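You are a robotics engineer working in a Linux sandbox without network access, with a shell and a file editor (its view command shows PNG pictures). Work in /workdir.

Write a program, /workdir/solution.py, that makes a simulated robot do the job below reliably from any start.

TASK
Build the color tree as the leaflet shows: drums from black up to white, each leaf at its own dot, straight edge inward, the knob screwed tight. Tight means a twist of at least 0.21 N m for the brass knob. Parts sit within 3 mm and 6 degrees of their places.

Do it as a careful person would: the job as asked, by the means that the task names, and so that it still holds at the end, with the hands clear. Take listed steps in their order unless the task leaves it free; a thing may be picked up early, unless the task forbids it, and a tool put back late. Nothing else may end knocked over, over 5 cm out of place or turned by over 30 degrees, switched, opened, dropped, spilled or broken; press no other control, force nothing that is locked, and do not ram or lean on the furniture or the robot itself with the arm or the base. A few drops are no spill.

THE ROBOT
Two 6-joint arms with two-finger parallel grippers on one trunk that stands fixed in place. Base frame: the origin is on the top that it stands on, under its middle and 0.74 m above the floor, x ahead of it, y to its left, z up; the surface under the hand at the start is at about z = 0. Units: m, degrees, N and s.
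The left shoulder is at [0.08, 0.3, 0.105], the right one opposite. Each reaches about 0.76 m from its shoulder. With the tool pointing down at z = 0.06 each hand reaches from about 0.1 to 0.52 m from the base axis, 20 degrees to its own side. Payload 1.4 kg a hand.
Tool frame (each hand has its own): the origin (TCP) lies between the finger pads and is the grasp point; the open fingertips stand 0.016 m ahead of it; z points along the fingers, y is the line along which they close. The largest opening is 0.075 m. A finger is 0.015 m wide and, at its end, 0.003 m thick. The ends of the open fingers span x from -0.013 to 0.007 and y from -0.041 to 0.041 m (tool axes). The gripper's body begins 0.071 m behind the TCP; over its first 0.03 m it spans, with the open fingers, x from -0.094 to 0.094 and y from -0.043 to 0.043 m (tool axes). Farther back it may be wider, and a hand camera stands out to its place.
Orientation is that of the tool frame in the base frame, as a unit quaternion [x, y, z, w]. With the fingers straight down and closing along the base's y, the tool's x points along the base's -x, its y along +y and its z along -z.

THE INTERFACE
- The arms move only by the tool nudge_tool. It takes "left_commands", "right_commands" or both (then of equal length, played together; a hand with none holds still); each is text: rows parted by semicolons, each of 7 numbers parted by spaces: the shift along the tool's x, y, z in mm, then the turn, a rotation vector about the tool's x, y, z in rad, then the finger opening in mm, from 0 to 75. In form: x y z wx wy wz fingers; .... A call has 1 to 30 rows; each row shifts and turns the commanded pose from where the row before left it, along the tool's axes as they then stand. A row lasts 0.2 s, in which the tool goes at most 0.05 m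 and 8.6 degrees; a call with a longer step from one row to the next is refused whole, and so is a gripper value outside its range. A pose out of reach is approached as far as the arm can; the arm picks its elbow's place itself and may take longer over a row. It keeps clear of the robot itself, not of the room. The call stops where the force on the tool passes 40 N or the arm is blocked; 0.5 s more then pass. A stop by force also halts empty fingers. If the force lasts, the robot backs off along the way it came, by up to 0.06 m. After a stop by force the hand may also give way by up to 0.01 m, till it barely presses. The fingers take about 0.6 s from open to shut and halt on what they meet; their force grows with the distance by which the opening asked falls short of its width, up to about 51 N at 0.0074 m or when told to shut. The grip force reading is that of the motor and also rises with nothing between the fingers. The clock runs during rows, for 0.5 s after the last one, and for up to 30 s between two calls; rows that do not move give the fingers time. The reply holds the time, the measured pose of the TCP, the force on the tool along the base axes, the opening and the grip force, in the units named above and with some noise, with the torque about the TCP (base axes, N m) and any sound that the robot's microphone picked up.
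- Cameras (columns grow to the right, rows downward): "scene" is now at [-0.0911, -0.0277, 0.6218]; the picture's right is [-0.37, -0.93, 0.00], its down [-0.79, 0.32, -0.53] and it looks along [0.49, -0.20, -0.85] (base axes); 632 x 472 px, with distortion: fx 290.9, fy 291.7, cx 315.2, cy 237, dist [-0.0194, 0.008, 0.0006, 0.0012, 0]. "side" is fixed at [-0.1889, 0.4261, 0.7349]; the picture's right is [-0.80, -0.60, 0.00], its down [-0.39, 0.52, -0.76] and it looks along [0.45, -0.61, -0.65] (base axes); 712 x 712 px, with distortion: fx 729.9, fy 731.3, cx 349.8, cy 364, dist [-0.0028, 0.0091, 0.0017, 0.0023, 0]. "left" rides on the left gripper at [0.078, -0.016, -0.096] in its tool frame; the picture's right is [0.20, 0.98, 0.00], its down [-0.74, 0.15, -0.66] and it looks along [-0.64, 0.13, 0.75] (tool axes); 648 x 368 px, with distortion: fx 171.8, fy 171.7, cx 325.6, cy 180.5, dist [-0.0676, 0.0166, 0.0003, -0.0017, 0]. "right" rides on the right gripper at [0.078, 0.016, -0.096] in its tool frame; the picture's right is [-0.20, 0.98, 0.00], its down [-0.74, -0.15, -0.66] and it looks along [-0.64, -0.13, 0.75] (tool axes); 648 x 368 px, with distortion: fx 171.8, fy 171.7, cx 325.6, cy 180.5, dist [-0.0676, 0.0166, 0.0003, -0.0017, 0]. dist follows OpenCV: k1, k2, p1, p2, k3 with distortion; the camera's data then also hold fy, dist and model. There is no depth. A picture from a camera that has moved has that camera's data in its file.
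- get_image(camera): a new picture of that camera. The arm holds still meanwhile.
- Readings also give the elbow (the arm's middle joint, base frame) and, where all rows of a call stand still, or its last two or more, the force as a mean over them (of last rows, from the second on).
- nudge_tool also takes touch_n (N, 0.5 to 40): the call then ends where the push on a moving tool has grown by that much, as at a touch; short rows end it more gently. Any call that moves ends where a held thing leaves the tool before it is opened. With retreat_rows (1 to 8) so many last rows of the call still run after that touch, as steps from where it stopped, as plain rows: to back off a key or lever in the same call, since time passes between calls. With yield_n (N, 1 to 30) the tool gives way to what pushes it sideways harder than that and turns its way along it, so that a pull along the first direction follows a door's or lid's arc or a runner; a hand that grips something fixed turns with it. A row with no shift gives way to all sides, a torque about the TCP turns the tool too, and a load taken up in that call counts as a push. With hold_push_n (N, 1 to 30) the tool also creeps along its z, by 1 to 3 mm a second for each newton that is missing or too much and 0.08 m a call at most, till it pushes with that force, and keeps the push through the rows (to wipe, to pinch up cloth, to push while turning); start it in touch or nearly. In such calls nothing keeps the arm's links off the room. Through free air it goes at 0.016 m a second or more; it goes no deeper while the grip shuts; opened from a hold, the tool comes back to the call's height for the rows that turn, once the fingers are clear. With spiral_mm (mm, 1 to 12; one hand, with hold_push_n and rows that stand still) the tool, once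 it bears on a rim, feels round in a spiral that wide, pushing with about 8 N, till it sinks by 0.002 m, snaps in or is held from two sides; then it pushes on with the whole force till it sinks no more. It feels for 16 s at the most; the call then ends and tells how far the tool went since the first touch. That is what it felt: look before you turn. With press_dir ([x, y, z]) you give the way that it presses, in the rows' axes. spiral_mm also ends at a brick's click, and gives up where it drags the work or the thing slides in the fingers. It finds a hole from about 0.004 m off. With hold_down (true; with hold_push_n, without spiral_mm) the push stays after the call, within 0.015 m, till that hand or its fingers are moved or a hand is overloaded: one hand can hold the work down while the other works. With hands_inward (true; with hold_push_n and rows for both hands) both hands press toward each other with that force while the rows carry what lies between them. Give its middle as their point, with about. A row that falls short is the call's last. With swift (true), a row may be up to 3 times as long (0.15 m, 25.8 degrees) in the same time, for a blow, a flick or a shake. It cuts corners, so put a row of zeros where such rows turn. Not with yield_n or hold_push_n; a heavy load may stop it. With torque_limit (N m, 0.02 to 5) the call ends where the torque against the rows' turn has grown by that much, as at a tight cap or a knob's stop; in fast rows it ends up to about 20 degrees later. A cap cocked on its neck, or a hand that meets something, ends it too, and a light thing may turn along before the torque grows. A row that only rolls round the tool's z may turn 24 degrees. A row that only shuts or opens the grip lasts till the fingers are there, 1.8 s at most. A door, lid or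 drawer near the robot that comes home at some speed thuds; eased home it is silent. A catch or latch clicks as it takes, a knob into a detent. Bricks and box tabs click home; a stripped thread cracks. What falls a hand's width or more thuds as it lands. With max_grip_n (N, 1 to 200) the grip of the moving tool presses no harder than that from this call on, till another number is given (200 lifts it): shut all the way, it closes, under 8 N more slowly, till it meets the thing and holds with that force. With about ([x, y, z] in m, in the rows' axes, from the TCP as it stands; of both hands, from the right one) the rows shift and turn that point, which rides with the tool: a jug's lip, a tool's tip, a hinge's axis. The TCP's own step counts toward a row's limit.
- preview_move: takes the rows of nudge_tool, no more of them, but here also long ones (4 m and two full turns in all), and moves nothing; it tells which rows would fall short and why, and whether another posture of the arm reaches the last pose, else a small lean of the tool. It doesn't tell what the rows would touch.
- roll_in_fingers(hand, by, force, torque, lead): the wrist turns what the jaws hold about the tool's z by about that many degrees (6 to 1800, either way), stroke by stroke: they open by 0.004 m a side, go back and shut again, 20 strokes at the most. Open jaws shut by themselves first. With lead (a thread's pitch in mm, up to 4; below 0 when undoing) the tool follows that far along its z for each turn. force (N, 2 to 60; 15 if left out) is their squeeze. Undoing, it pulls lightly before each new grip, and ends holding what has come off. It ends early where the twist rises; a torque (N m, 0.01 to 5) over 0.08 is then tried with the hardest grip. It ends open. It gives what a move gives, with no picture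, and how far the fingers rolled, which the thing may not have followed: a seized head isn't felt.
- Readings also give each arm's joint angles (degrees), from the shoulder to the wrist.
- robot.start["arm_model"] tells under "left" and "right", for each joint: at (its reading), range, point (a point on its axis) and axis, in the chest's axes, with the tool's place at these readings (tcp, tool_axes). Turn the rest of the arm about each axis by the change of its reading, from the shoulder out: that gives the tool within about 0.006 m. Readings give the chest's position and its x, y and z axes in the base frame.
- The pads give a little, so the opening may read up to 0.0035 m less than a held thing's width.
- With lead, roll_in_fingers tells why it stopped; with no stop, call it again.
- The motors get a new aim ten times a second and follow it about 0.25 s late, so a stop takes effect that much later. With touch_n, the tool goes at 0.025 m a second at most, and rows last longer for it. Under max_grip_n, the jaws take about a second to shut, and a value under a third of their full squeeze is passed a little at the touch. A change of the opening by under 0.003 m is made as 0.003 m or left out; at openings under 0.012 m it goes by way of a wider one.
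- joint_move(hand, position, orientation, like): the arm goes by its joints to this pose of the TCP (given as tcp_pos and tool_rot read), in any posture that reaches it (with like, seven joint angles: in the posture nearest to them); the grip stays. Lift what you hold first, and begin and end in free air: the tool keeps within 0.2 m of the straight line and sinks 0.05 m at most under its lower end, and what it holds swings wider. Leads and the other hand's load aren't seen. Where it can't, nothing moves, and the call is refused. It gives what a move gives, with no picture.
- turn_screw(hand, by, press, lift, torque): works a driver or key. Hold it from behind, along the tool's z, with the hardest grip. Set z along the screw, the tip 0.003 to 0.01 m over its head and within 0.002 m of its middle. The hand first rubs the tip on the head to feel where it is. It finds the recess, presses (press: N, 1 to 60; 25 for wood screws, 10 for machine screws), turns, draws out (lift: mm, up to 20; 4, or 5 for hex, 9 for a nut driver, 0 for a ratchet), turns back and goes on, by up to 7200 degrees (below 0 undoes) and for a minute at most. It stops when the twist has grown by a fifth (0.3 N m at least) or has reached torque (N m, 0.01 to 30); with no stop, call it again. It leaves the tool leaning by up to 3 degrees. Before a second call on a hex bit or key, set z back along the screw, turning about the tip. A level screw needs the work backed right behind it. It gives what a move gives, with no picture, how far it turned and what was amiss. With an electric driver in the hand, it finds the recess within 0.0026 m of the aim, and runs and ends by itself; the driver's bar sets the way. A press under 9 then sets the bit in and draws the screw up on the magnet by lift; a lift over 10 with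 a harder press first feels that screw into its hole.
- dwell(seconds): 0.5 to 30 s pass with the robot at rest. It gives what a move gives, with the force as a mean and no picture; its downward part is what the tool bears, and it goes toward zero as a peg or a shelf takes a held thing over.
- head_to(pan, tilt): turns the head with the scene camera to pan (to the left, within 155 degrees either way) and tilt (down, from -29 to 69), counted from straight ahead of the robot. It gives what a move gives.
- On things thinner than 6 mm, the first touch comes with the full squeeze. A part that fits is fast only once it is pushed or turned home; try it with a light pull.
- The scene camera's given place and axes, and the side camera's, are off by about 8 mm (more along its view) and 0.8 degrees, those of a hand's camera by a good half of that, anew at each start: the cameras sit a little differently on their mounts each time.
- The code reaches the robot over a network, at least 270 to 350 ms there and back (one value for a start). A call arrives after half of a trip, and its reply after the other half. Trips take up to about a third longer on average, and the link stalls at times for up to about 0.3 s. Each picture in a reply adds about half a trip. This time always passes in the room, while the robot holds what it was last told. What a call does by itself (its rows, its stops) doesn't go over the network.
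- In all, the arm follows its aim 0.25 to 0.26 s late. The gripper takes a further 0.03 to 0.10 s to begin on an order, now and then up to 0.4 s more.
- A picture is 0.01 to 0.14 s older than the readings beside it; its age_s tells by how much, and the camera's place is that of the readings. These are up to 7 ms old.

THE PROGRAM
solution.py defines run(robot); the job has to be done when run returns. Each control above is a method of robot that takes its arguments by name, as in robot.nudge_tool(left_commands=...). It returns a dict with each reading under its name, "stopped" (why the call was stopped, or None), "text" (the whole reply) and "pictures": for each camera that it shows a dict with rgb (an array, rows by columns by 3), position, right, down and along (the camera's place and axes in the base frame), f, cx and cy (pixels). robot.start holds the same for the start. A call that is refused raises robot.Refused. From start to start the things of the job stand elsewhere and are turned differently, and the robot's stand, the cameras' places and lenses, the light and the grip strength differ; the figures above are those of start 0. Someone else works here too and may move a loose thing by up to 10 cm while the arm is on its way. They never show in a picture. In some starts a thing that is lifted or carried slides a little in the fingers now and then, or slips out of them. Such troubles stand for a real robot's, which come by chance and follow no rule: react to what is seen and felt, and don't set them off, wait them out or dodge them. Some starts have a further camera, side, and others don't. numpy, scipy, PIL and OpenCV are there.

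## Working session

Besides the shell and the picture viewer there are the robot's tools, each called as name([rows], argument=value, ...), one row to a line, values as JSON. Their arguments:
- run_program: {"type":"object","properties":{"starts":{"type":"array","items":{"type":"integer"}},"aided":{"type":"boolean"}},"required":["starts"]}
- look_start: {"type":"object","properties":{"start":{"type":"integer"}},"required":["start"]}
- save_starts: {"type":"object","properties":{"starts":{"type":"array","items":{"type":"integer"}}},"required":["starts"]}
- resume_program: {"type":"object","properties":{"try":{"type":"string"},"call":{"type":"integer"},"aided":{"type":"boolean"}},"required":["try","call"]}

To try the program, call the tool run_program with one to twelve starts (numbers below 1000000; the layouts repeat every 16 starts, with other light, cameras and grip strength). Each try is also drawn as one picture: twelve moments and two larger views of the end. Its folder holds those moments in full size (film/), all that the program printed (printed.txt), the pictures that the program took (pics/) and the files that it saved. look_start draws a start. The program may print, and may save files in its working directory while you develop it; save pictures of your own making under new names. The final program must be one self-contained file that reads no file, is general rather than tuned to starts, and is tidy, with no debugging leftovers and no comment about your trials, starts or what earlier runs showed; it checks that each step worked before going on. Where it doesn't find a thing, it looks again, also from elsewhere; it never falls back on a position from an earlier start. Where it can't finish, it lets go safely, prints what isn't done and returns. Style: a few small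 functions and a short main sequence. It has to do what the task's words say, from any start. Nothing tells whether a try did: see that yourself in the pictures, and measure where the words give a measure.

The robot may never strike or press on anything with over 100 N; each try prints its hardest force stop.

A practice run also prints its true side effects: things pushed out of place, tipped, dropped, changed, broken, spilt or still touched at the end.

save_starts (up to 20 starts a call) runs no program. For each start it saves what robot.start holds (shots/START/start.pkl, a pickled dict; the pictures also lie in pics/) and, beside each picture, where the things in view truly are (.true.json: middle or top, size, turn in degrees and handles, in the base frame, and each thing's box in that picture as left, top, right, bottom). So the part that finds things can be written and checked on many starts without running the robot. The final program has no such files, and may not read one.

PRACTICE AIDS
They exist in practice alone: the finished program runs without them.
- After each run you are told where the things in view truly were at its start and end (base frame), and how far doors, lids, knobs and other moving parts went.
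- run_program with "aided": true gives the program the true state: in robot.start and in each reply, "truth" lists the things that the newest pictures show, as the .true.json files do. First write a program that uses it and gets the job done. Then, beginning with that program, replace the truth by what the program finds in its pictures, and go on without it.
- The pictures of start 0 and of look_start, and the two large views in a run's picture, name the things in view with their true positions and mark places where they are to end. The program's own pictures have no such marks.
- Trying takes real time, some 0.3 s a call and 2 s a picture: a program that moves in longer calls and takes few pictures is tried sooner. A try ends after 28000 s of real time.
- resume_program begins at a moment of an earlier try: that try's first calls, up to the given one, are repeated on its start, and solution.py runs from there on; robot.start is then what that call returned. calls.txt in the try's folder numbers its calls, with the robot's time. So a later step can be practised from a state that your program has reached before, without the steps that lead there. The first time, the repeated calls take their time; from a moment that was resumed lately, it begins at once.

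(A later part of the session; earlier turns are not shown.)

```bash
cd /workdir && cat src/h1_find.py src/h2_look.py
```

```text
# ---------------------------------------------------------------- finding the things in a picture

OBLIQUE_EYE = np.array([.4, 0, .6])


def scatter(tones):
    return np.abs(tones - np.median(tones, 1, keepdims=True)).sum(-1).mean(-1)


def tints(view, poses, points):
    """The two colour axes at a thing's points, with the grey table as white."""
    return (view.tones(poses, points) - view.white) * [0, 1, 1]


def warmth(view, poses, points):
    """From 0 to 1, how much the points have the colour of wood or brass."""
    tint, wood = tints(view, poses, points), unit(chroma(WOOD))
    return np.clip((tint @ wood - 1.5 * length(np.cross(tint, wood))) / .15, 0, 1)


def facing_eye(view, spots):
    return pose(spots, turn(Z, bearing(place(view.pose) - spots)))


def combined(poses, changes):
    return (poses[:, None] @ changes).reshape(-1, 4, 4)


def foot_chances(world, view):
    """Poses of the foot and their scores: first by its rim, then by the dots that its leaves leave in sight."""
    poses = facing_eye(view, world.open_spots(view, .005, FOOT_TOP))
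    rims = view.scan(Round(FOOT_RADIUS, FOOT_TOP, .001, 0, WOOD).outline(OBLIQUE_EYE), poses, .006)
    solids = [solid for name in world.on("foot") for solid in KIT[name].solids(world.belief.values[name])]
    poses = combined(poses[np.argsort(-rims)[:1]], flat(0, 0, np.arange(0, 360, 4)))
    shifts, dots = flat(*grid(*[np.arange(-.009, .01, .003)] * 2)), KIT["foot"].outline(None)[::2]
    scores = [view.scan(dots[~shadowed(apply(inv(where), place(view.pose)), dots[:, :3], solids)], where @ shifts, .004)
              for where in poses]
    return combined(poses, shifts), np.ravel(scores) + rims.max(initial=0) - .72


def leaflet_chances(world, view):
    poses = combined(pose(world.open_spots(view, .009)), flat(0, 0, np.arange(-24, 25, 4)))
    poses = poses[place(poses)[:, 0] > place(world.where("foot"))[0]]
    return poses, view.scan(KIT["leaflet"].outline(None), poses, .007) - .3


def holder_chances(world, view):
    (deep, wide), top = Holder.half, Holder.height
    fronts = pose(world.open_spots(view, .004, top))
    fronts = fronts[warmth(view, fronts, [(0, -.005, top), (0, .005, top)]).min(1) > .5]
    poses = combined(fronts, flat(0, 0, np.arange(-60, 61, 3)) @ pose(X * (deep - .008)))
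    poses = poses[warmth(view, poses, [(.009 - deep, y, top) for y in (-.08, -.04, .04, .08)]).mean(1) > .6]
    rim = np.vstack([line((-deep, -wide, 0), (-deep, wide, 0), -X, 8)]
                    + [line((-deep, side * wide, 0), (0, side * wide, 0), side * Y, 4) for side in (1, -1)])
    inner, outer = (np.array([warmth(view, poses, rim[:, :3] + way * rim[:, 6:9] + z * Z) for z in (0, top)])
                    for way in (-.005, .005))
    return poses, inner.mean((0, 2)) - outer.min(0).mean(1) - .68


def round_chances(world, view, name):
    """A drum is known by the dark hole in its plain top, the disc and the knob by their colour."""
    part = KIT[name]
    top = ring(Z * part.height, .6 * part.radius, 8)[:, :3]
    poses = facing_eye(view, world.open_spots(view, .003, part.height))
    if name in DRUMS:
        hole = ring(Z * part.height, .002, 4)[:, :3]
        mark = np.minimum(view.tones(poses, top)[..., 0].min(1) - view.tones(poses, hole)[..., 0].min(1), .7)
    else:
        mark = .7 * warmth(view, poses, top).mean(1)
    poses, mark, outline = poses[mark > .1], mark[mark > .1], part.outline(OBLIQUE_EYE)
    around = outline[:32, :3] + .008 * outline[:32, 6:9]
    unrest = .5 * scatter(view.tones(poses, top)) + .4 * scatter(view.tones(poses, around) * [.3, 1, 1])
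    return poses, view.scan(outline, poses, .0035) + .4 * mark - unrest - .4 * warmth(view, poses, around).mean(1) - .6


def chances(world, view, name):
    """Poses at which the view may show a thing, and their scores, which are above 0 where it does."""
    if isinstance(KIT[name], Round):
        return round_chances(world, view, name)
    return {"foot": foot_chances, "leaflet": leaflet_chances}.get(name, holder_chances)(world, view)


def adopt(world, view, name, where):
    """Believes that a thing stands where a picture shows it, as far as that camera's pose can be trusted."""
    seen = inv(view.pose) @ where

    def on_table(get):
        eye = world.where(view.camera + " eye", get)
        ray = place(eye @ pose(place(seen))) - place(eye)
        return pose(place(eye) - ray * place(eye)[..., 2:] / ray[..., 2:], turn(Z, yaw(eye @ seen)))

    world.add(name, where, spread(0, 0))
    world.belief.redefine(name, on_table)
    world.belief.loosen(name, spread([3, 3, .2], [.1, .1, 0 if isinstance(KIT[name], Round) else 2.5]))
    world.sight(view, name)
    if name == "foot":
        world.home = place(world.where(name))


def hue_votes(world, view):
    """For each place in the holders and each hue, how well the straight edge there shows that hue."""
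    edge_points = line((0, 0, .02), (0, 0, .125), X, 20)[:, :3]
    leans, hues, votes = pose(turn=turn(X, np.arange(-6, 6.1, .5))), unit(chroma(list(HUES.values()))), []
    for holder, place_in_holder in LEAF_PLACES:
        stand = world.where(holder) @ place_in_holder
        shown = view.colours(apply(stand, edge_points))[1] & ~world.hidden(view, apply(stand, edge_points - .003 * X))
        tint = tints(view, stand @ leans, edge_points)[:, shown, None]
        likeness = (tint * hues).sum(-1) - length(np.cross(tint, hues))
        votes.append((np.maximum(likeness, 0) / (length(tint) + .15)).sum(1).max(0) / len(edge_points))
    return np.array(votes)


def name_leaves(world, votes):
    for hue, index in zip(HUES, linear_sum_assignment(-votes.T)[1]):
        holder, place_in_holder = LEAF_PLACES[index]
        world.add(hue, place_in_holder, spread([1, .4, .5], [3, 1, .5]), holder)


def missing(world):
    return [name for name in KIT if name not in world.parent]


def recognise(world, view):
    """Adopts the missing things that a picture shows; the drums' names follow their brightness."""
    for name in missing(world):
        poses, scores = chances(world, view, name)
        debug_chances(world, view, name, poses, scores)  #DBG
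        if scores.max(initial=0) > 0:
            adopt(world, view, name, poses[scores.argmax()])
            if name in DRUMS:
                top = view.tones(world.where(name)[None], ring(Z * KIT[name].height, .011, 12)[:, :3])
                world.shade.setdefault(name, np.median(top[..., 0]) - view.white[0])
        elif name == "foot":
            return


# ---------------------------------------------------------------- looking and calibrating

def viewpoints(arm, spot, near, far, without=()):
    """Easy tool poses whose camera has a clear view of a spot."""
    uniform = arm.world.chance.uniform
    poses = tool(np.zeros(3), arm.facing(spot) + uniform(-60, 60, 800), uniform(10, 50, 800))
    rays = unit(np.c_[uniform(-.5, .5, 800), uniform(-.65, -.3, 800), np.ones(800)]) * uniform(near, far, (800, 1))
    poses = pose(spot - place(poses @ arm.mount @ pose(rays))) @ poses
    poses = poses[(arm.ease(poses, arm.opening) > .6) & (place(poses)[:, 2] > .08)]
    poses = poses[arm.clearance(arm.solve(poses)) > .03]
    blocked = shadowed(spot, place(poses @ arm.mount), arm.world.solids(without))
    return poses[~blocked]


def fit_fingers(arm, view):
    view.free[2:-2, 2:-2] = 1
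    return arm.world.measure(view, arm.side, finger_outline(arm.width), spread(.3, .05), .2).good


def calibrate(world, arm):
    """Learns the arm's errors from its fingers and from the foot's dots, seen from five different sides."""
    arm.other.rest()
    poses = viewpoints(arm, place(world.where("foot")) + Z * FOOT_TOP, .2, .3, ["foot"])
    angles, seen = arm.solve(poses), arm.calibrated_at
    while len(seen) < 5:
        best = np.argmax(length(angles[:, None] - seen).min(1) if seen else -length(angles - arm.angles))
        arm.opening = (.075, .03)[len(seen) % 2]
        arm.travel(poses[best])
        view = world.look(arm.side)
        world.expect(view, "foot")
        fit_fingers(arm, view)
        seen.append(angles[best])


def scene_views(world):
    """Pictures of the whole table, with the arms and the head turned another way for each."""
    for swing, pan in ((0, 0), (45, -20), (-45, 20)):
        for arm in world.arms.values():
            arm.rest(swing)
        world.robot.head_to(pan=pan, tilt=62)
        yield world.look("scene")


def hand_views(world):
    """Closer pictures of the table around each arm's base."""
    for heading in (0, -70, 70, 130):
        for arm in world.arms.values():
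            spot = arm_base(arm.side) * [1, 1, 0] + turn(Z, -heading * SIDE[arm.side]) @ X * .15
            arm.other.rest()
            poses = viewpoints(arm, spot, .2, .35)
            if len(poses):
                arm.travel(poses[unit(place(poses @ arm.mount) - spot)[:, 2].argmax()])
                yield world.look(arm.side)


def search(world, names, views):
    """Looks through the views until the named things are found."""
    while set(names) & set(missing(world)):
        view = next(views, None)
        if view is None:
            raise Defeat("cannot find the " + ", ".join(title(name) for name in missing(world)))
        recognise(world, view)
    if names:
        world.fence_in()


def views_nearest_first(world):
    return itertools.chain(map(world.look, {world.camera: 0, "scene": 0}), scene_views(world), hand_views(world))


def confirm(world, name):
    """Makes sure that a part is where it is believed to be, by one of the first few views."""
    if not any(world.sight(view, name).good for view in itertools.islice(views_nearest_first(world), 5)):
        world.forget(name)
        raise Trouble("the %s is not in its place" % title(name))


def sort_drums(world):
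    """Gives the drums their names by their brightness."""
    for a, b in itertools.combinations(DRUMS, 2):
        if world.shade[a] > world.shade[b]:
            world.swap(a, b)
            world.shade[a], world.shade[b] = world.shade[b], world.shade[a]


def read_hues(world):
    """Names the leaves anew, from the scene camera and from a close look at each holder."""
    votes = hue_votes(world, next(scene_views(world)))
    for holder in HOLDERS:
        spot = apply(world.where(holder), (-.025, 0, .07))
        arm = min(world.arms.values(), key=lambda arm: length(spot - arm_base(arm.side)))
        arm.other.rest()
        poses = viewpoints(arm, spot, .15, .25, world.on(holder))
        if len(poses):
            arm.travel(poses[(unit(spot - place(poses @ arm.mount)) @ world.where(holder)[:3, 0]).argmax()])
            view = world.look(arm.side)
            if not world.sight(view, holder).good:
                world.forget(holder)
                raise Trouble("the %s is not where it was" % holder)
            votes += 2 * hue_votes(world, view)
    note("votes", (votes * 100).round())  #DBG
    name_leaves(world, votes)
```

```bash
cd /workdir && cat src/i_rounds.py src/z_main.py
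```

```text
# ---------------------------------------------------------------- the drums, the disc and the knob

PINCH, SLANTS = np.array([0, 0, .013]), np.arange(-110, 111, 10)
THREAD_PITCH, TIGHT, KNOB_OPENING = .00125, .42, .045


def pinch(name, spot, heading, lean):
    """Tool poses that pinch a round part standing at the spot, the fingertips clear of what it stands on."""
    lowest = .002 + .003 * np.cos(np.radians(lean)) + .007 * np.abs(np.sin(np.radians(lean)))
    return raised(tool(spot, heading, lean), np.maximum(lowest, KIT[name].height / 2 - .002)) @ pose(-PINCH)


def jaws_for(name):
    return min(2 * KIT[name].radius + .02, .075)


def pinch_ease(arm, name, spot, leans):
    """How easily an arm pinches a part on the table or the rod, by lean and by the heading's slant."""
    lean, slant = grid(leans, SLANTS)
    poses, without = pinch(name, spot, arm.facing(spot) + slant, lean), [name]
    ends = poses, backed(poses, .06)
    if spot[2] > FOOT_TOP:
        ends, without = (raised(poses, .02), raised(poses, -.025)), ["foot", *STACK]
    ease = np.min([arm.ease(end, jaws_for(name), without, NO_BALLS) for end in ends], 0)
    return np.where(ease > 0, ease * (1 - np.abs(slant) / 400), ease).reshape(len(leans), -1)


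def ranked(world, spot, leans, scores_for):
    """The pinches with a score above 0 as (score, arm, heading, lean), the best first."""
    plans = [(score, arm, arm.facing(spot) + slant, lean) for arm in world.arms.values()
             for score, lean, slant in zip(scores_for(arm).ravel(), *grid(leans, SLANTS)) if score > 0]
    return sorted(plans, key=lambda plan: -plan[0])


def carrying_pinches(world, name, spot):
    """The pinches with which a part at the spot can go straight onto the rod."""
    leans, liking = np.arange(5, 46, 5), {"black": 40, "dark grey": 40}.get(name, 20)

    def scores_for(arm):
        at_rod = pinch_ease(arm, name, apply(world.where("foot"), Z * ROD_TOP), leans).max(1, keepdims=True)
        ease = np.minimum(pinch_ease(arm, name, spot, leans), at_rod)
        return (ease > .15) * (ease + 1 - np.abs(leans[:, None] - liking) / 60)

    return ranked(world, spot, leans, scores_for)


def awkward_pinches(world, name, spot):
    """Any pinches for a part at the spot, also those so near the robot that it may not allow them."""
    leans = np.arange(-55, 46, 5)
    scores = {arm: pinch_ease(arm, name, spot, leans) for arm in world.arms.values()}
    with world.daring():
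        for arm in scores:
            scores[arm] = (pinch_ease(arm, name, spot, leans) > 0) * (scores[arm] + 2 - np.abs(leans[:, None]) / 200)
    return ranked(world, spot, leans, scores.get)


def first_allowed(name, spot, pinches):
    for score, arm, heading, lean in pinches:
        arm.opening = jaws_for(name)
        if arm.may_approach(pinch(name, spot, heading, lean)):
            note("carry", name, score, arm.side, lean, heading)  #DBG
            return arm, heading, lean
        note("barred", name, score, arm.side, lean, heading)  #DBG


def doubt_drum(world, view, name):
    """How much better than its own the outline of the next lighter drum fits, which differs in height."""
    where = world.where(name)
    doubt = 2 * (world.belief.doubt(world.between(view.camera + " eye", name)) + spread(1.5, .4))
    own, other = (view.fit(KIT[drum].outline(apply(inv(where), place(view.pose))), where, doubt).match
                  for drum in DRUMS[DRUMS.index(name):][:2])
    note("twin", name, own, other)  #DBG
    return other - own


def take_round(name, arm, heading, lean):
    world, doubt = arm.world, 0
    grip = lambda: pinch(name, place(world.where(name)), heading, lean)
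    arm.travel(backed(grip(), .06))
    for way in (.025, 0):
        view = world.look(arm.side)
        if name in DRUMS[:-1]:
            doubt += doubt_drum(world, view, name)
        world.belief.loosen(name, spread([2, 2, 0], 0))
        world.expect(view, name, .2)
        arm.go(backed(grip(), way))
    if name in DRUMS[:-1]:
        lighter = DRUMS[DRUMS.index(name) + 1]
        if doubt > .06 + .5 * abs(world.shade[lighter] - world.shade[name]):
            world.swap(name, lighter)
            raise Trouble("two drums were mixed up")
    world.expect(world.look(arm.side), name, .12)
    arm.reach(grip())
    arm.grip(0)
    note("grip", name, arm.width, mm(inv(grip()) @ arm.tool()))  #DBG
    if abs(arm.width - 2 * KIT[name].radius + .0015) > .003:
        world.forget(name)
        raise Trouble("the fingers missed the " + title(name))
    world.fasten(name, arm.side, spread([1.5, 1.5, .5], 1))
    world.sight(world.look(arm.side), name)
    arm.go(raised(backed(arm.tool(), .035), .02), settle=False)


def set_down(arm, suits=lambda spot: True):
    """Stands the part in the hand on the nearest free spot of the table that suits."""
    world, name = arm.world, arm.load
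    spots = place(flat(*grid(np.arange(.14, .36, .03), np.arange(-.33, .34, .03))))
    spots = spots[distance(spots, world.solids([name])) > .05]
    opening = arm.width + .02
    for spot in spots[np.argsort(length(spots - place(arm.tool())))]:
        poses = holding(arm, spot + .001 * Z, arm.facing(spot) + np.array([0, 20, -20, 40, -40, 60, -60]))
        ease = np.minimum(arm.ease(poses, opening, [name], NO_BALLS), arm.ease(backed(poses, .04), opening))
        if ease.max() > .3 and suits(spot) and arm.may_approach(poses[ease.argmax()], .04):
            arm.travel(backed(poses[ease.argmax()], .04))
            arm.go(poses[ease.argmax()])
            world.add(name, flat(*spot[:2], yaw(world.where(name))), spread([3, 3, .2], [.1, .1, 0]))
            arm.grip(opening)
            return arm.go(backed(arm.tool(), .06), settle=False)
    raise Trouble("no room to set down the " + title(name))


def fetch_round(world, name):
    """Takes a part so that it can go on the rod; from an awkward place it is first moved to an easier one."""
    for _ in range(3):
        spot = place(world.where(name))
        plan = first_allowed(name, spot, carrying_pinches(world, name, spot)[:12])
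        if plan:
            return take_round(name, *plan)
        plan = first_allowed(name, spot, awkward_pinches(world, name, spot)[:200])
        say("aside", name, plan and (plan[0].side, round(plan[1]), plan[2]))  #DBG
        if not plan:
            break
        take_round(name, *plan)
        set_down(plan[0], lambda spot: any(other[0] > 1 for other in carrying_pinches(world, name, spot)))
        confirm(world, name)
    raise Trouble("no arm reaches the " + title(name))


def holding(arm, spot, heading):
    """The tool poses that hold the part in the hand upright with its underside at a spot."""
    back = inv(arm.world.belief.values[arm.load])
    return pose(spot, turn(Z, heading - bearing(np.cross(back[:3, 1], Z)))) @ back


def on_axis(arm, height, heading):
    return holding(arm, apply(arm.world.where("foot"), Z * height), heading)


def height_on_rod(world, name):
    return place(world.between("foot", name)())[2]


def easy_headings(arm, poses_for):
    """The longest unbroken run of headings at which the arm works at the rod's tip with ease."""
    headings = arm.facing(place(arm.world.where("foot"))) + np.arange(-90, 91, 5)
    ease = np.min([arm.ease(raised(poses_for(headings), up), .045, ["foot", *STACK], NO_BALLS) for up in (0, .025)], 0)
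    runs = [run[1:] for run in np.split(np.r_[0, headings], 1 + np.flatnonzero(ease < .3))]
    return max(runs, key=len)


def onto_rod(arm, heading):
    """Brings the hole of the part in the hand onto the tip of the rod."""
    world, name = arm.world, arm.load
    arm.travel(on_axis(arm, ROD_TOP + .025, heading))
    for shift in pose(np.vstack([np.zeros(3), ring(np.zeros(3), .002, 5)[:, :3]])):
        world.belief.loosen(name, spread(2, 2))
        for height in (.006, .004):
            view = world.look(arm.side)
            world.expect(view, "foot")
            world.sight(view, name)
            arm.go(on_axis(arm, ROD_TOP + height, heading))
        arm.press(shift @ on_axis(arm, ROD_TOP - .007, heading), -Z, PINCH, .003)
        note("onto", name, mm(world.between("foot", name)()))  #DBG
        if height_on_rod(world, name) < ROD_TOP - .003:
            return
        say("missed rod", name, mm(world.between("foot", name)()))  #DBG
        arm.go(on_axis(arm, ROD_TOP + .012, heading))
    raise Trouble("the %s does not go onto the rod" % title(name))


def holder_of(world, name):
    return world.arms.get(world.parent[name])


def thread(arm):
    """Threads the part in the hand onto the rod and lets it go as low as the hand can."""
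    world, name = arm.world, arm.load
    headings = easy_headings(arm, lambda headings: on_axis(arm, ROD_TOP, headings))
    heading = headings.mean() if len(headings) else arm.facing(place(world.where("foot")))
    onto_rod(arm, heading)
    lowest = ROD_TOP - .065 / np.cos(np.radians(180 - tilt(arm.tool()))) - KIT[name].height / 2
    with contextlib.suppress(Trouble):
        arm.go(on_axis(arm, max(lowest, landing(name)) + .001, heading), settle=name == "knob", step=.008)
    note("low", name, (place(arm.tool()) * 1000).round())  #DBG
    world.add(name, pose(Z * landing(name)), spread([.5, .5, 1], .5), "foot")
    arm.grip(2 * KIT[name].radius + .012)
    arm.go(raised(arm.tool(), ROD_TOP + .04 - place(arm.tool())[2]), settle=False)


def stack(world, name):
    """Brings a drum, the disc or the knob onto the rod."""
    if not world.parent[name]:
        fetch_round(world, name)
    if holder_of(world, name):
        thread(holder_of(world, name))
    confirm(world, name)


def plan_stroke(world, grip, angle):
    """The free arm, lean and first heading for the longest part of a turn about the rod, and that part."""
    plans = []
    for arm, lean in itertools.product(world.arms.values(), range(20, 46, 5)):
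        easy = easy_headings(arm, lambda headings: grip(headings, lean))
        if len(easy) > 2 and not arm.load:
            part = np.clip(angle, -np.ptp(easy), np.ptp(easy))
            far = length(place(world.where("foot")) - arm_base(arm.side))
            score = abs(part) + .1 * np.ptp(easy) - .2 * lean - 200 * far
            plans.append((score, arm, lean, easy.mean() - part / 2, part))
    if not plans:
        raise Trouble("no arm can work at the rod's tip")
    return max(plans, key=lambda plan: plan[0])[1:]


def twist(arm, grip, headings):
    """One stroke on the knob; once it may bear on the disc, the twist is read every few degrees."""
    world = arm.world
    arm.reach(grip(headings[0]))
    arm.grip(0)
    if abs(arm.width - 2 * KIT["knob"].radius + .0015) > .003:
        raise Trouble("the fingers missed the knob")
    path = arm.straining(grip(headings), -1.5 * Z, PINCH)
    seated = landing("knob") - THREAD_PITCH * world.wound / 360 <= seat_height("knob")
    for part in np.array_split(path[1:], len(path) - 1 if seated else 1):
        done = arm.play(np.vstack([part, part[-1:]]))
        world.tight = arm.moment[2] > TIGHT
        note("step", arm.moment[2], arm.force, arm.width * 1000)  #DBG
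        if world.tight or not done:
            break
    turned = wrap(headings[0] - bearing(np.cross(arm.tool()[:3, 1], Z)))
    world.wound += turned
    height = max(landing("knob") - THREAD_PITCH * world.wound / 360, seat_height("knob"))
    world.add("knob", pose(Z * height), spread([.5, .5, 1], .5), "foot")
    arm.go(grip(headings[0] - turned), settle=False)
    arm.grip(KNOB_OPENING)
    note("twist", turned, world.wound, world.tight)  #DBG
    return turned


def tighten(world):
    """Turns the knob, grip after grip, till it holds against a twist well above the one asked for."""
    knob_grip = lambda headings, lean: pinch("knob", place(world.where("knob")), headings, lean)
    arm, lean, heading, swing = plan_stroke(world, knob_grip, -90)
    grip = lambda headings: knob_grip(headings, lean)
    say("tighten", arm.side, lean, heading, swing)  #DBG
    arm.other.rest()
    arm.opening = KNOB_OPENING
    arm.travel(raised(grip(heading), .03))
    for _ in range(2):
        world.expect(world.look(arm.side), "foot")
        arm.go(grip(heading))
    while not world.tight:
        if world.wound > 7.5 * 360:
            raise Defeat("the knob does not get tight")
        turned = twist(arm, grip, np.linspace(heading, heading + swing, 19))
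        if turned < 1 and not world.tight:
            raise Trouble("the knob does not turn")
        arm.finish(arm.solve(grip(np.linspace(heading - turned, heading, 15))), True)
    say("tight", world.wound, arm.moment[2])  #DBG
    debug_probe(arm, grip, heading)  #DBG
    arm.go(raised(arm.tool(), .03), settle=False)
# ---------------------------------------------------------------- the job

FURNISHINGS = ["foot", "leaflet", *HOLDERS]


def back_off(world):
    """Opens each empty hand and draws it back from whatever it is near; a load is lifted off what it touches."""
    for arm in sorted(world.arms.values(), key=lambda arm: bool(arm.load)):
        with contextlib.suppress(Trouble):
            if arm.load:
                balls = carried(arm.load, world.where(arm.load))
                if (distance(balls[:, :3], world.solids([arm.load])) < balls[:, 3]).any():
                    arm.go(raised(arm.tool(), .035), settle=False)
            elif arm.clearance(arm.angles) < .015:
                arm.grip(max(arm.opening, min(arm.width + .015, .075)))
                arm.go(backed(arm.tool(), .05), settle=False)


def persist(world, step, *arguments, needs=KIT):
    """Does a step; after trouble it backs off, looks for what is lost, and goes on from what then holds."""
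    world.wariness = 0
    for tries_left in range(5, -1, -1):
        try:
            search(world, needs, views_nearest_first(world))
            return step(world, *arguments)
        except (Trouble, world.robot.Refused) as trouble:
            say("TROUBLE", str(trouble)[:90])  #DBG
            back_off(world)
            if not tries_left:
                raise Defeat(trouble)


def first_look(world):
    for arm in world.arms.values():
        arm.go(tool(place(arm.tool()) * [1, 1, 0] + .24 * Z, arm.facing(place(arm.tool())), 35), False, .03)
    name_leaves(world, np.eye(len(HUES)))
    search(world, FURNISHINGS, scene_views(world))


def survey(world):
    persist(world, first_look, needs=[])
    for arm in world.arms.values():
        persist(world, calibrate, arm, needs=FURNISHINGS)
    persist(world, read_hues, needs=FURNISHINGS)
    persist(world, sort_drums)


def leaf_step(world):
    """Sets the next leaf, or turns the foot toward where it can be set."""
    hue, setter, angle = next_leaf(world)
    note("next", hue, setter.side, angle)  #DBG
    if angle:
        turn_foot(world, angle)
    else:
        plant(world, hue, setter)


def set_leaves(world):
    for _ in range(50):
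        if not leaves_to_set(world):
            return
        persist(world, leaf_step)
    raise Defeat("the leaves do not all go in")


def clear_hands(world):
    for arm in world.arms.values():
        if arm.load:
            set_down(arm)
    for arm in world.arms.values():
        arm.rest()


def report(world):
    undone = ["the %s is not in its place" % title(name) for name in [*STACK, *HUES]
              if world.parent.get(name) != "foot" or name in HUES and misfit(world, name) > .003]
    undone += [] if world.tight else ["the knob is not tight"]
    print("Not done: " + "; ".join(undone) if undone else "The colour tree is built.")


def run(robot):
    world = World(robot)
    try:
        survey(world)
        note("surveyed", debug_survey(world))  #DBG
        for drum in DRUMS:
            persist(world, stack, drum)
        set_leaves(world)
        persist(world, stack, "disc")
        persist(world, stack, "knob")
        persist(world, tighten)
    except Defeat as defeat:
        print("Giving up:", defeat)
    with contextlib.suppress(Defeat):
        persist(world, clear_hands, needs=[])
    debug_end(world)  #DBG
    report(world)
```

```bash
cd /workdir && cat src/j_leaves.py; cat dev/sel.sh; cat dev/lib.py; cat dev/ed.py; cat mk.sh
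```

```text
# ---------------------------------------------------------------- the leaves

LEAF_OPENING, LEAN_IN = .028, 8
LOW_GRIP = tool((.011, 0, .036), 0, 120)


def top_grip(lean):
    return tool((.016, 0, .118), 0, lean)


def outer_grip(hue):
    """The grip on a leaf's stepped side, with no corner so deep in the jaws that it blocks them."""
    grip = tool((.052, 0, .073), 180, 52)
    return backed(grip, max(0, -apply(inv(grip), KIT[hue].corners)[:, 2].min() - .046))


def pinch_leaf(arm, hue):
    """Shuts the fingers on a leaf, which then lies in the middle plane of the jaws."""
    belief = arm.world.belief
    arm.grip(0)
    if not .0015 < arm.width < .006:
        raise Trouble("the fingers missed the %s leaf" % hue)
    arm.world.fasten(hue, arm.side, spread(0, 0))
    held = belief.values[hue]
    along, normal = unit(held[:3, 0] * [1, 0, 1]), np.sign(held[1, 1]) * Y
    belief.values[hue] = pose(place(held) * [1, 0, 1], np.c_[along, normal, np.cross(along, normal)])
    belief.loosen(hue, spread([1, .4, .7], [.3, .7, .3]), keep=np.array([1, 0, 1, 0, 1, 0]))


def fetching_lean(arm, hue):
    """The lean at which an arm can draw a leaf out of its holder, or None."""
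    for lean in (42, 50, 58, 65, 35):
        grip = arm.world.where(hue) @ top_grip(lean)
        if arm.ease(np.array([grip, raised(grip, .035), backed(grip, .06)]), 0, [hue]).min() > .1:
            return lean


def close_in(arm, hue, local, ways):
    """Comes to a grip on a leaf in steps, with a look before and after each, and shuts the fingers."""
    world = arm.world
    for way in [*ways, None]:
        view = world.look(arm.side)
        if world.parent[hue] in KIT:
            world.expect(view, world.parent[hue])
        else:
            world.sight(view, hue)
        if way is not None:
            arm.go(backed(world.where(hue) @ local, way))
    note("grip", hue, mm(inv(world.where(hue) @ local) @ arm.tool()))  #DBG
    arm.reach(world.where(hue) @ local)
    pinch_leaf(arm, hue)


def take_leaf(arm, hue, local):
    """Draws a leaf out of the slot in which it stands."""
    arm.other.rest()
    arm.opening = LEAF_OPENING
    arm.travel(arm.world.where(hue) @ local @ pose((.02, 0, -.065)))
    close_in(arm, hue, local, (.035, 0))
    arm.go(raised(arm.tool(), .035), settle=False, step=.008)
    arm.go(pose(.02 * Z - .05 * unit(arm.tool()[:3, 2] * [1, 1, 0])) @ arm.tool(), settle=False)


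def peering(arm, grips):
    """Tool poses behind and beside grips on a leaf, from which the hand's camera sees the leaf's face."""
    return grips @ pose((0, -.04 * SIDE[arm.side], -.085))


def meeting_place(giver, hue, grip):
    """A pose of the leaf in free air at which the other hand can take it with a grip."""
    world, taker, uniform, count = giver.world, giver.other, giver.world.chance.uniform, 20000
    spots = np.c_[uniform(.12, .38, count), uniform(-.2, .2, count), uniform(.1, .34, count)]
    poses = tool(spots, uniform(-120, 120, count), uniform(10, 105, count)) @ inv(grip)
    held = inv(world.belief.values[hue])
    poses = poses[np.minimum(slack(giver.solve(poses @ held)), slack(taker.solve(poses @ grip))) > 12][:600]
    ease = np.min([giver.ease(poses @ held, 0), taker.ease(poses @ grip, 0, [hue], carried(hue, inv(grip))),
                   giver.ease(backed(poses @ held, .05), LEAF_OPENING, [hue], NO_BALLS),
                   *(taker.ease(start, LEAF_OPENING, [hue], NO_BALLS)
                     for start in (backed(poses @ grip, .085), peering(taker, poses @ grip)))], 0)
    between = ball_gap(*giver.body(giver.solve(poses @ held)), *taker.body(taker.solve(poses @ grip), LEAF_OPENING))
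    gaps = giver.clearance(giver.solve(poses @ held), other=REST)
    score = ease + 20 * np.minimum(gaps, .04) - 2 * place(poses @ grip)[:, 2] + 2 * place(poses @ grip)[:, 0]
    fine = (ease > .3) & (between > .002)
    if not fine.any():
        raise Trouble("no place for the hands to meet")
    note("meeting", fine.sum(), ease[fine].max(), between[fine].min())  #DBG
    return poses[fine][score[fine].argmax()]


def resight(arm, hue):
    """Looks how the leaf lies in the hand now, for it may have slid."""
    arm.world.belief.loosen(hue, spread([2.5, 0, 2.5], [0, 2.5, 0]))
    for camera in ("scene", arm.side):
        arm.world.sight(arm.world.look(camera), hue, .2)


def hand_over(giver, hue, local):
    world, taker = giver.world, giver.other
    taker.rest()
    giver.travel(meeting_place(giver, hue, local) @ inv(world.belief.values[hue]))
    resight(giver, hue)
    taker.opening = LEAF_OPENING
    taker.travel(peering(taker, world.where(hue) @ local))
    world.belief.loosen(taker.side, spread(2, .3))
    close_in(taker, hue, local, (.085, .03, 0))
    giver.grip(LEAF_OPENING)
    giver.go(backed(giver.tool(), .05), settle=False)
    world.sight(world.look(giver.side), hue)
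    giver.rest()


def over_slot(world, hue, out, up, lean=0, angle=0):
    """A leaf's pose off its place in the foot, leaning outward about the outer corner of its tab."""
    corner = pose(TAB_OUTER * X)
    return (world.where("foot") @ flat(0, 0, angle) @ seat(hue) @ pose((out, 0, up))
            @ corner @ pose(turn=turn(Y, lean)) @ inv(corner))


def press_leaf(arm, hue, force, out, up, lean=0):
    """Presses a leaf toward a pose over its slot with a force (outward, up); tells where its tab's corner got to."""
    world = arm.world
    held, goal = world.belief.values[hue], over_slot(world, hue, out, up, lean)
    arm.press(goal @ inv(held), force[0] * unit(goal[:3, 0] * [1, 1, 0]) + force[1] * Z, apply(held, .03 * X))
    corner = apply(inv(seat(hue)) @ world.between("foot", hue)(), TAB_OUTER * X) - TAB_OUTER * X
    note({8: "corner" if out < 0 else "slid", 0: "upright" if up > .005 else "down" if force[1] else "eased"}[lean], hue, corner * 1000)  #DBG
    return corner[[0, 2]]


def insert(arm, hue):
    """The tab's outer corner goes in first and feels for the slot's end; then the leaf is righted and sunk."""
    world = arm.world
    tool_at = lambda out, up: over_slot(world, hue, out, up, LEAN_IN) @ inv(world.belief.values[hue])
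    arm.other.rest()
    arm.travel(tool_at(.035, .045))
    resight(arm, hue)
    for out, up in ((.01, .028), (-.002, .020), (-.002, .020)):
        view = world.look(arm.side)
        world.expect(view, "foot")
        world.sight(view, hue)
        arm.go(tool_at(out, up))
    press_leaf(arm, hue, (0, -.5), -.002, .011, LEAN_IN)
    out = np.clip(press_leaf(arm, hue, (.4, -1.2), .001, .011, LEAN_IN)[0] - .001, -.002, .003)
    press_leaf(arm, hue, (0, -2), out, .011)
    sink(arm, hue, out)


def sink(arm, hue, out):
    """Presses a leaf upright to the bottom of its slot, lets it go and looks how it stands."""
    world = arm.world
    out, up = press_leaf(arm, hue, (0, -3), out, 0)
    if up > .005:
        world.look(arm.side)  #DBG
        arm.go(over_slot(world, hue, .01, .035, LEAN_IN) @ inv(world.belief.values[hue]))
        raise Trouble("the %s leaf missed its slot" % hue)
    press_leaf(arm, hue, (0, 0), out, min(up, 0))
    world.add(hue, seat(hue), spread([1, .4, 1], [2.5, 3.5, .7]), "foot")
    arm.grip(.02)
    arm.go(backed(arm.tool(), .06), settle=False)
    view = world.look(arm.side)
    world.expect(view, "foot")
    note("set", hue, misfit(world, hue) * 1000, mm(inv(seat(hue)) @ world.belief.values[hue]), debug_leaf(view, hue))  #DBG


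def straighten(arm, hue):
    """Takes hold of a leaf that leans in its slot and stands it upright."""
    say("retake", hue, misfit(arm.world, hue) * 1000)  #DBG
    arm.world.retakes[hue] += 1
    arm.other.rest()
    arm.opening = .02
    arm.travel(backed(over_slot(arm.world, hue, 0, 0) @ outer_grip(hue), .06))
    close_in(arm, hue, outer_grip(hue), (.035, 0))
    sink(arm, hue, 0)


def gets_directly(arm, hue):
    """Whether an arm can get a leaf by its stepped side with no more than one handover."""
    world, holder = arm.world, holder_of(arm.world, hue)
    if holder:
        by_stepped_side = apply(inv(world.belief.values[hue]), -.1 * Z)[0] > .05
        return (holder is arm) == by_stepped_side
    return world.parent[hue] == "foot" or fetching_lean(arm.other, hue)


def plant(world, hue, setter):
    """Brings a leaf into its slot; the arm that sets it has to hold it by its stepped side."""
    if world.parent[hue] == "foot":
        return straighten(setter, hue)
    if not holder_of(world, hue):
        arm = setter.other if fetching_lean(setter.other, hue) else setter
        take_leaf(arm, hue, top_grip(fetching_lean(arm, hue)))
    if not gets_directly(setter, hue):
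        return hand_over(holder_of(world, hue), hue, LOW_GRIP)
    if not setter.load:
        hand_over(setter.other, hue, outer_grip(hue))
    insert(setter, hue)


def misfit(world, hue):
    """How far the middle of a leaf in the foot leans outward or sideways; the drums keep it from leaning in."""
    middle = KIT[hue].corners.max(0) / 2
    out, side, _ = apply(inv(seat(hue)) @ world.belief.values[hue], middle) - middle
    return np.hypot(max(out, 0), side)


def leaves_to_set(world):
    """The leaves that are not yet in the foot or lean in it, in the leaflet's steps; one in a hand comes first."""
    due = lambda hue: world.parent[hue] != "foot" or misfit(world, hue) > .0022 and world.retakes[hue] < 2
    steps = [[hue for hue in HUES if holder_of(world, hue)]] + [list(filter(due, step)) for step in LEAF_STEPS]
    return [step for step in steps if step]


# ---------------------------------------------------------------- turning the foot, so that a slot faces an arm

def setting_ease(arm, hue, angles):
    """How easily an arm sets a leaf once the foot is turned by each of the angles."""
    world, grip = arm.world, outer_grip(hue)
    seated = over_slot(world, hue, 0, 0, 0, angles) @ grip
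    poses = seated, backed(seated, .06), over_slot(world, hue, .035, .045, LEAN_IN, angles) @ grip
    return np.min([arm.ease(poses, .02, [hue, *world.on("foot")], NO_BALLS) for poses in poses], 0)


def next_leaf(world):
    """The leaf to set next, the arm to set it, and the turn of the foot after which the most leaves can follow."""
    angles, steps, options = np.arange(-180, 180, 4), leaves_to_set(world), {}
    for hue in itertools.chain(*steps):
        eases = {arm: setting_ease(arm, hue, angles) for arm in world.arms.values()}
        eases = {arm: np.where(angles, np.minimum(np.roll(ease, 2), np.roll(ease, -2)).clip(None, ease), ease)
                 for arm, ease in eases.items()}
        direct = {arm: ease for arm, ease in eases.items() if gets_directly(arm, hue)}
        options[hue] = {arm: ease for arm, ease in direct.items() if ease.max() > .3} or direct and eases
    score, going = -np.abs(angles) / 300, True
    best = {hue: np.max([*eases.values(), angles * 0], 0) for hue, eases in options.items()}
    for step in steps:
        score = score + going * sum((best[hue] > .15) * (1 + .3 * best[hue]) for hue in step)
        going = going & np.all([best[hue] > .15 for hue in step], 0)
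    index = np.argmax(score + 99 * ((angles == 0) & (score > 1)))
    hue = max(steps[0], key=lambda hue: best[hue][index])
    if best[hue][index] <= .15:
        raise Trouble("no arm can set the %s leaf" % hue)
    return hue, max(options[hue], key=lambda arm: options[hue][arm][index]), angles[index]


def rod_grip(spot, heading, lean):
    return backed(tool(spot + Z * (ROD_TOP - .011), heading, lean), .01)


def turn_foot(world, angle, lift=.01):
    """Lifts the foot a little by the tip of its rod and turns it by the angle, or by a part of it."""
    arm, lean, heading, angle = plan_stroke(world, lambda *way: rod_grip(place(world.where("foot")), *way), angle)
    note("stroke", arm.side, lean, heading, angle, mm(world.where("foot")))  #DBG
    grip = lambda: rod_grip(place(world.where("foot")), heading, lean)
    arm.other.rest()
    arm.opening = .03
    arm.travel(raised(grip(), .03))
    world.expect(world.look(arm.side), "foot")
    arm.go(grip())
    arm.reach(grip())
    arm.grip(0)
    if not .004 < arm.width < .011:
        raise Trouble("the fingers missed the rod")
    for _ in range(4):
        arm.press(raised(grip(), lift), world.weight * Z, .01 * Z)
        lacking = lift - place(arm.tool())[2] + place(grip())[2]
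        note("lift", world.weight, (place(arm.tool()) - place(grip())) * 1000)  #DBG
        if abs(lacking) < .003:
            break
        world.weight = min(world.weight + 300 * lacking, 20)
    shares = np.linspace(0, 1, int(abs(angle) / 4) + 6)
    spots = place(blend(world.where("foot"), pose(world.home), shares)) + lift * Z
    arm.finish(arm.straining(rod_grip(spots, heading + angle * shares, lean), world.weight * Z, .01 * Z), True, trust=0)
    note("swung", (place(arm.tool()) - place(rod_grip(world.home, heading + angle, lean))) * 1000)  #DBG
    arm.press(rod_grip(world.home, heading + angle, lean), 0 * Z)
    spot = apply(arm.tool(), .01 * Z) * [1, 1, 0]
    world.belief.values["foot"] = flat(*spot[:2], yaw(world.where("foot")) + angle)
    world.belief.loosen("foot", spread([4, 4, 0], [0, 0, 6]))
    for part in world.on("foot"):
        world.belief.loosen(part, spread([.3, .3, 0], [1.5, .5, 0]))
    arm.grip(.03)
    arm.go(raised(arm.tool(), .03), settle=False)
    view = world.look(arm.side)
    world.expect(view, "foot")
    note("turned", angle, world.weight, (place(world.where("foot")) - world.home) * 1000, yaw(world.where("foot")), view.truth.get("color tree foot"))  #DBG


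sel () 
{ 
    awk -v a=$2 -v b=$3 '{ if (match($0,/ c[0-9]+\]/)) { n=substr($0,RSTART+2,RLENGTH-3)+0; if(n>=a&&n<=b) print } }' runs/${RUN:-026}_start$1/log.txt | grep -v barred | cut -c1-${4:-190}
}
import sys,glob,pickle,json
sys.path.insert(0,'/workdir/dev')
for _f in sorted(glob.glob('/workdir/src/[a-z]*_*.py')): exec(compile(open(_f).read(),_f,'exec'))
for _f in ('layouts','dbg'): exec(compile(open(f'/workdir/dev/{_f}.py').read(),_f+'.py','exec'))
np.set_printoptions(precision=2,suppress=True,linewidth=200)
from tr import truth
def draw(view,fits,size=(175,125),sc=4,txt=''):
    v=cv2.resize(view.rgb[...,::-1].clip(0,255).astype(np.uint8),None,fx=sc,fy=sc,interpolation=cv2.INTER_CUBIC)
    m=cv2.resize(view.free,None,fx=sc,fy=sc)<.5;v[m]=v[m]*.7+[60,0,0]
    fits=[f for f in fits if hasattr(f,'uv')]
    for f in fits:
        for u,w in zip(f.uv,f.agree): cv2.circle(v,tuple(((u+.5)*sc-.5).round().astype(int).clip(-9999,9999)),1,(0,255,0) if w>.35 else (0,0,255),-1)
    c=np.clip(np.median(fits[0].uv,0),0,view.rgb.shape[1::-1])*sc if fits else np.array(v.shape[1::-1])/2
    v=cv2.getRectSubPix(v,(size[0]*sc,size[1]*sc),tuple(map(float,c.round())))
    cv2.putText(v,txt,(4,14),0,.5,(0,255,255),1)
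    return v
def sheet(ims,cols,f='v/a.png',sc=1):
    ims=list(ims)+[ims[0]*0]*(-len(ims)%cols)
    m=np.vstack([np.hstack(ims[i:i+cols]) for i in range(0,len(ims),cols)])
    cv2.imwrite(f,cv2.resize(m,None,fx=sc,fy=sc,interpolation=cv2.INTER_AREA))
def tcp_of(rd,h): return pose(rd[h+'_tcp_pos'],Rotation.from_quat(rd[h+'_tool_rot']).as_matrix())
def adjoint(t):
    out = np.kron(np.eye(2), t[:3, :3])
    out[:3, 3:] = np.cross(t[:3, 3], t[:3, :3].T).T
    return out

class Fake:
    """kinematic stand-in"""
    def __init__(s,n): s.start=pickle.load(open(f'/workdir/shots/{n}/start.pkl','rb'))
def fake_world(n):
    w=World(Fake(n));seed(w,LAYOUTS[n%16],0)
    w.add('leaflet',flat(*LEAFLETS[n%16]),spread(3,1));w.fence_in()
    for a in w.arms.values(): a.angles=REST;a.aim=a.read=links(a.side,a.angles)[-1]
    return w
class Views(dict):
    def __getitem__(s,n):
        v=dict.__getitem__(s,n)
        return dict(v,picture=dict(v['picture'],rgb=cv2.imread(s.files[n-1])[...,::-1].copy()))
def load_views(run):
    V=Views({v['n']:v for v in pickle.load(open(f'/workdir/runs/{run}/views.pkl','rb'))})
    V.files=sorted([f for f in glob.glob(f'/workdir/runs/{run}/pics/*.png') if '/000_' not in f],key=lambda f:int(f.split('/')[-1].split('_')[0]))
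    return V
def fit_tiles(run,ids):
    out=[]
    for i in ids:
        m=cv2.imread(f'/workdir/runs/{run}/fits{i//20:02d}.jpg');r,c=divmod(i%20,5);out.append(m[r*300:r*300+300,c*300:c*300+300])
    return out
def crop(v,box=None,sc=1,g=1):
    im=v['picture']['rgb'][...,::-1]
    if box: im=im[box[1]:box[3],box[0]:box[2]]
    im=cv2.resize((255*(im/255)**g).astype(np.uint8),None,fx=sc,fy=sc,interpolation=cv2.INTER_CUBIC)
    cv2.putText(im,str(v['n']),(4,14),0,.5,(0,255,255),1)
    return im
def restore(v):
    w=fake_world(1);w.belief.values=dict(v['values']);w.parent=dict(v['parent']);w.belief.cov=v['cov'].astype(float);w.belief.rows=v['rows']
    for s,a in w.arms.items(): a.angles=v['angles'][s];a.width=v['width'][s]
    view=View(v['picture']);view.camera=v['camera']
    if view.camera!='scene': w.arms[view.camera].mask(view)
    view.pose=w.where(view.camera+' eye');view.white=np.median(view.tones(pose(w.open_spots(view,.03)),[np.zeros(3)]) if len(w.open_spots(view,.03)) else view.tone,(0,1));return w,view
def sub(f,a,b,n=1):
    f='/workdir/'+(f if '/' in f else 'src/'+f+'.py');s=open(f).read(); assert s.count(a)>=1,(f,a); open(f,'w').write(s.replace(a,b) if n==0 else s.replace(a,b,n))
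def between(f,a,b,new):
    f='/workdir/'+(f if '/' in f else 'src/'+f+'.py');s=open(f).read();i=s.index(a);j=s.index(b,i+1) if b else len(s);open(f,'w').write(s[:i]+new+s[j:])
#!/bin/bash
# ./mk.sh dev/xxx.py : debug build with an experiment main (dev/full.py = whole job)
cat src/[a-z]*_*.py dev/layouts.py dev/dbg.py "$@" > solution.py; python3 -m py_compile solution.py
```

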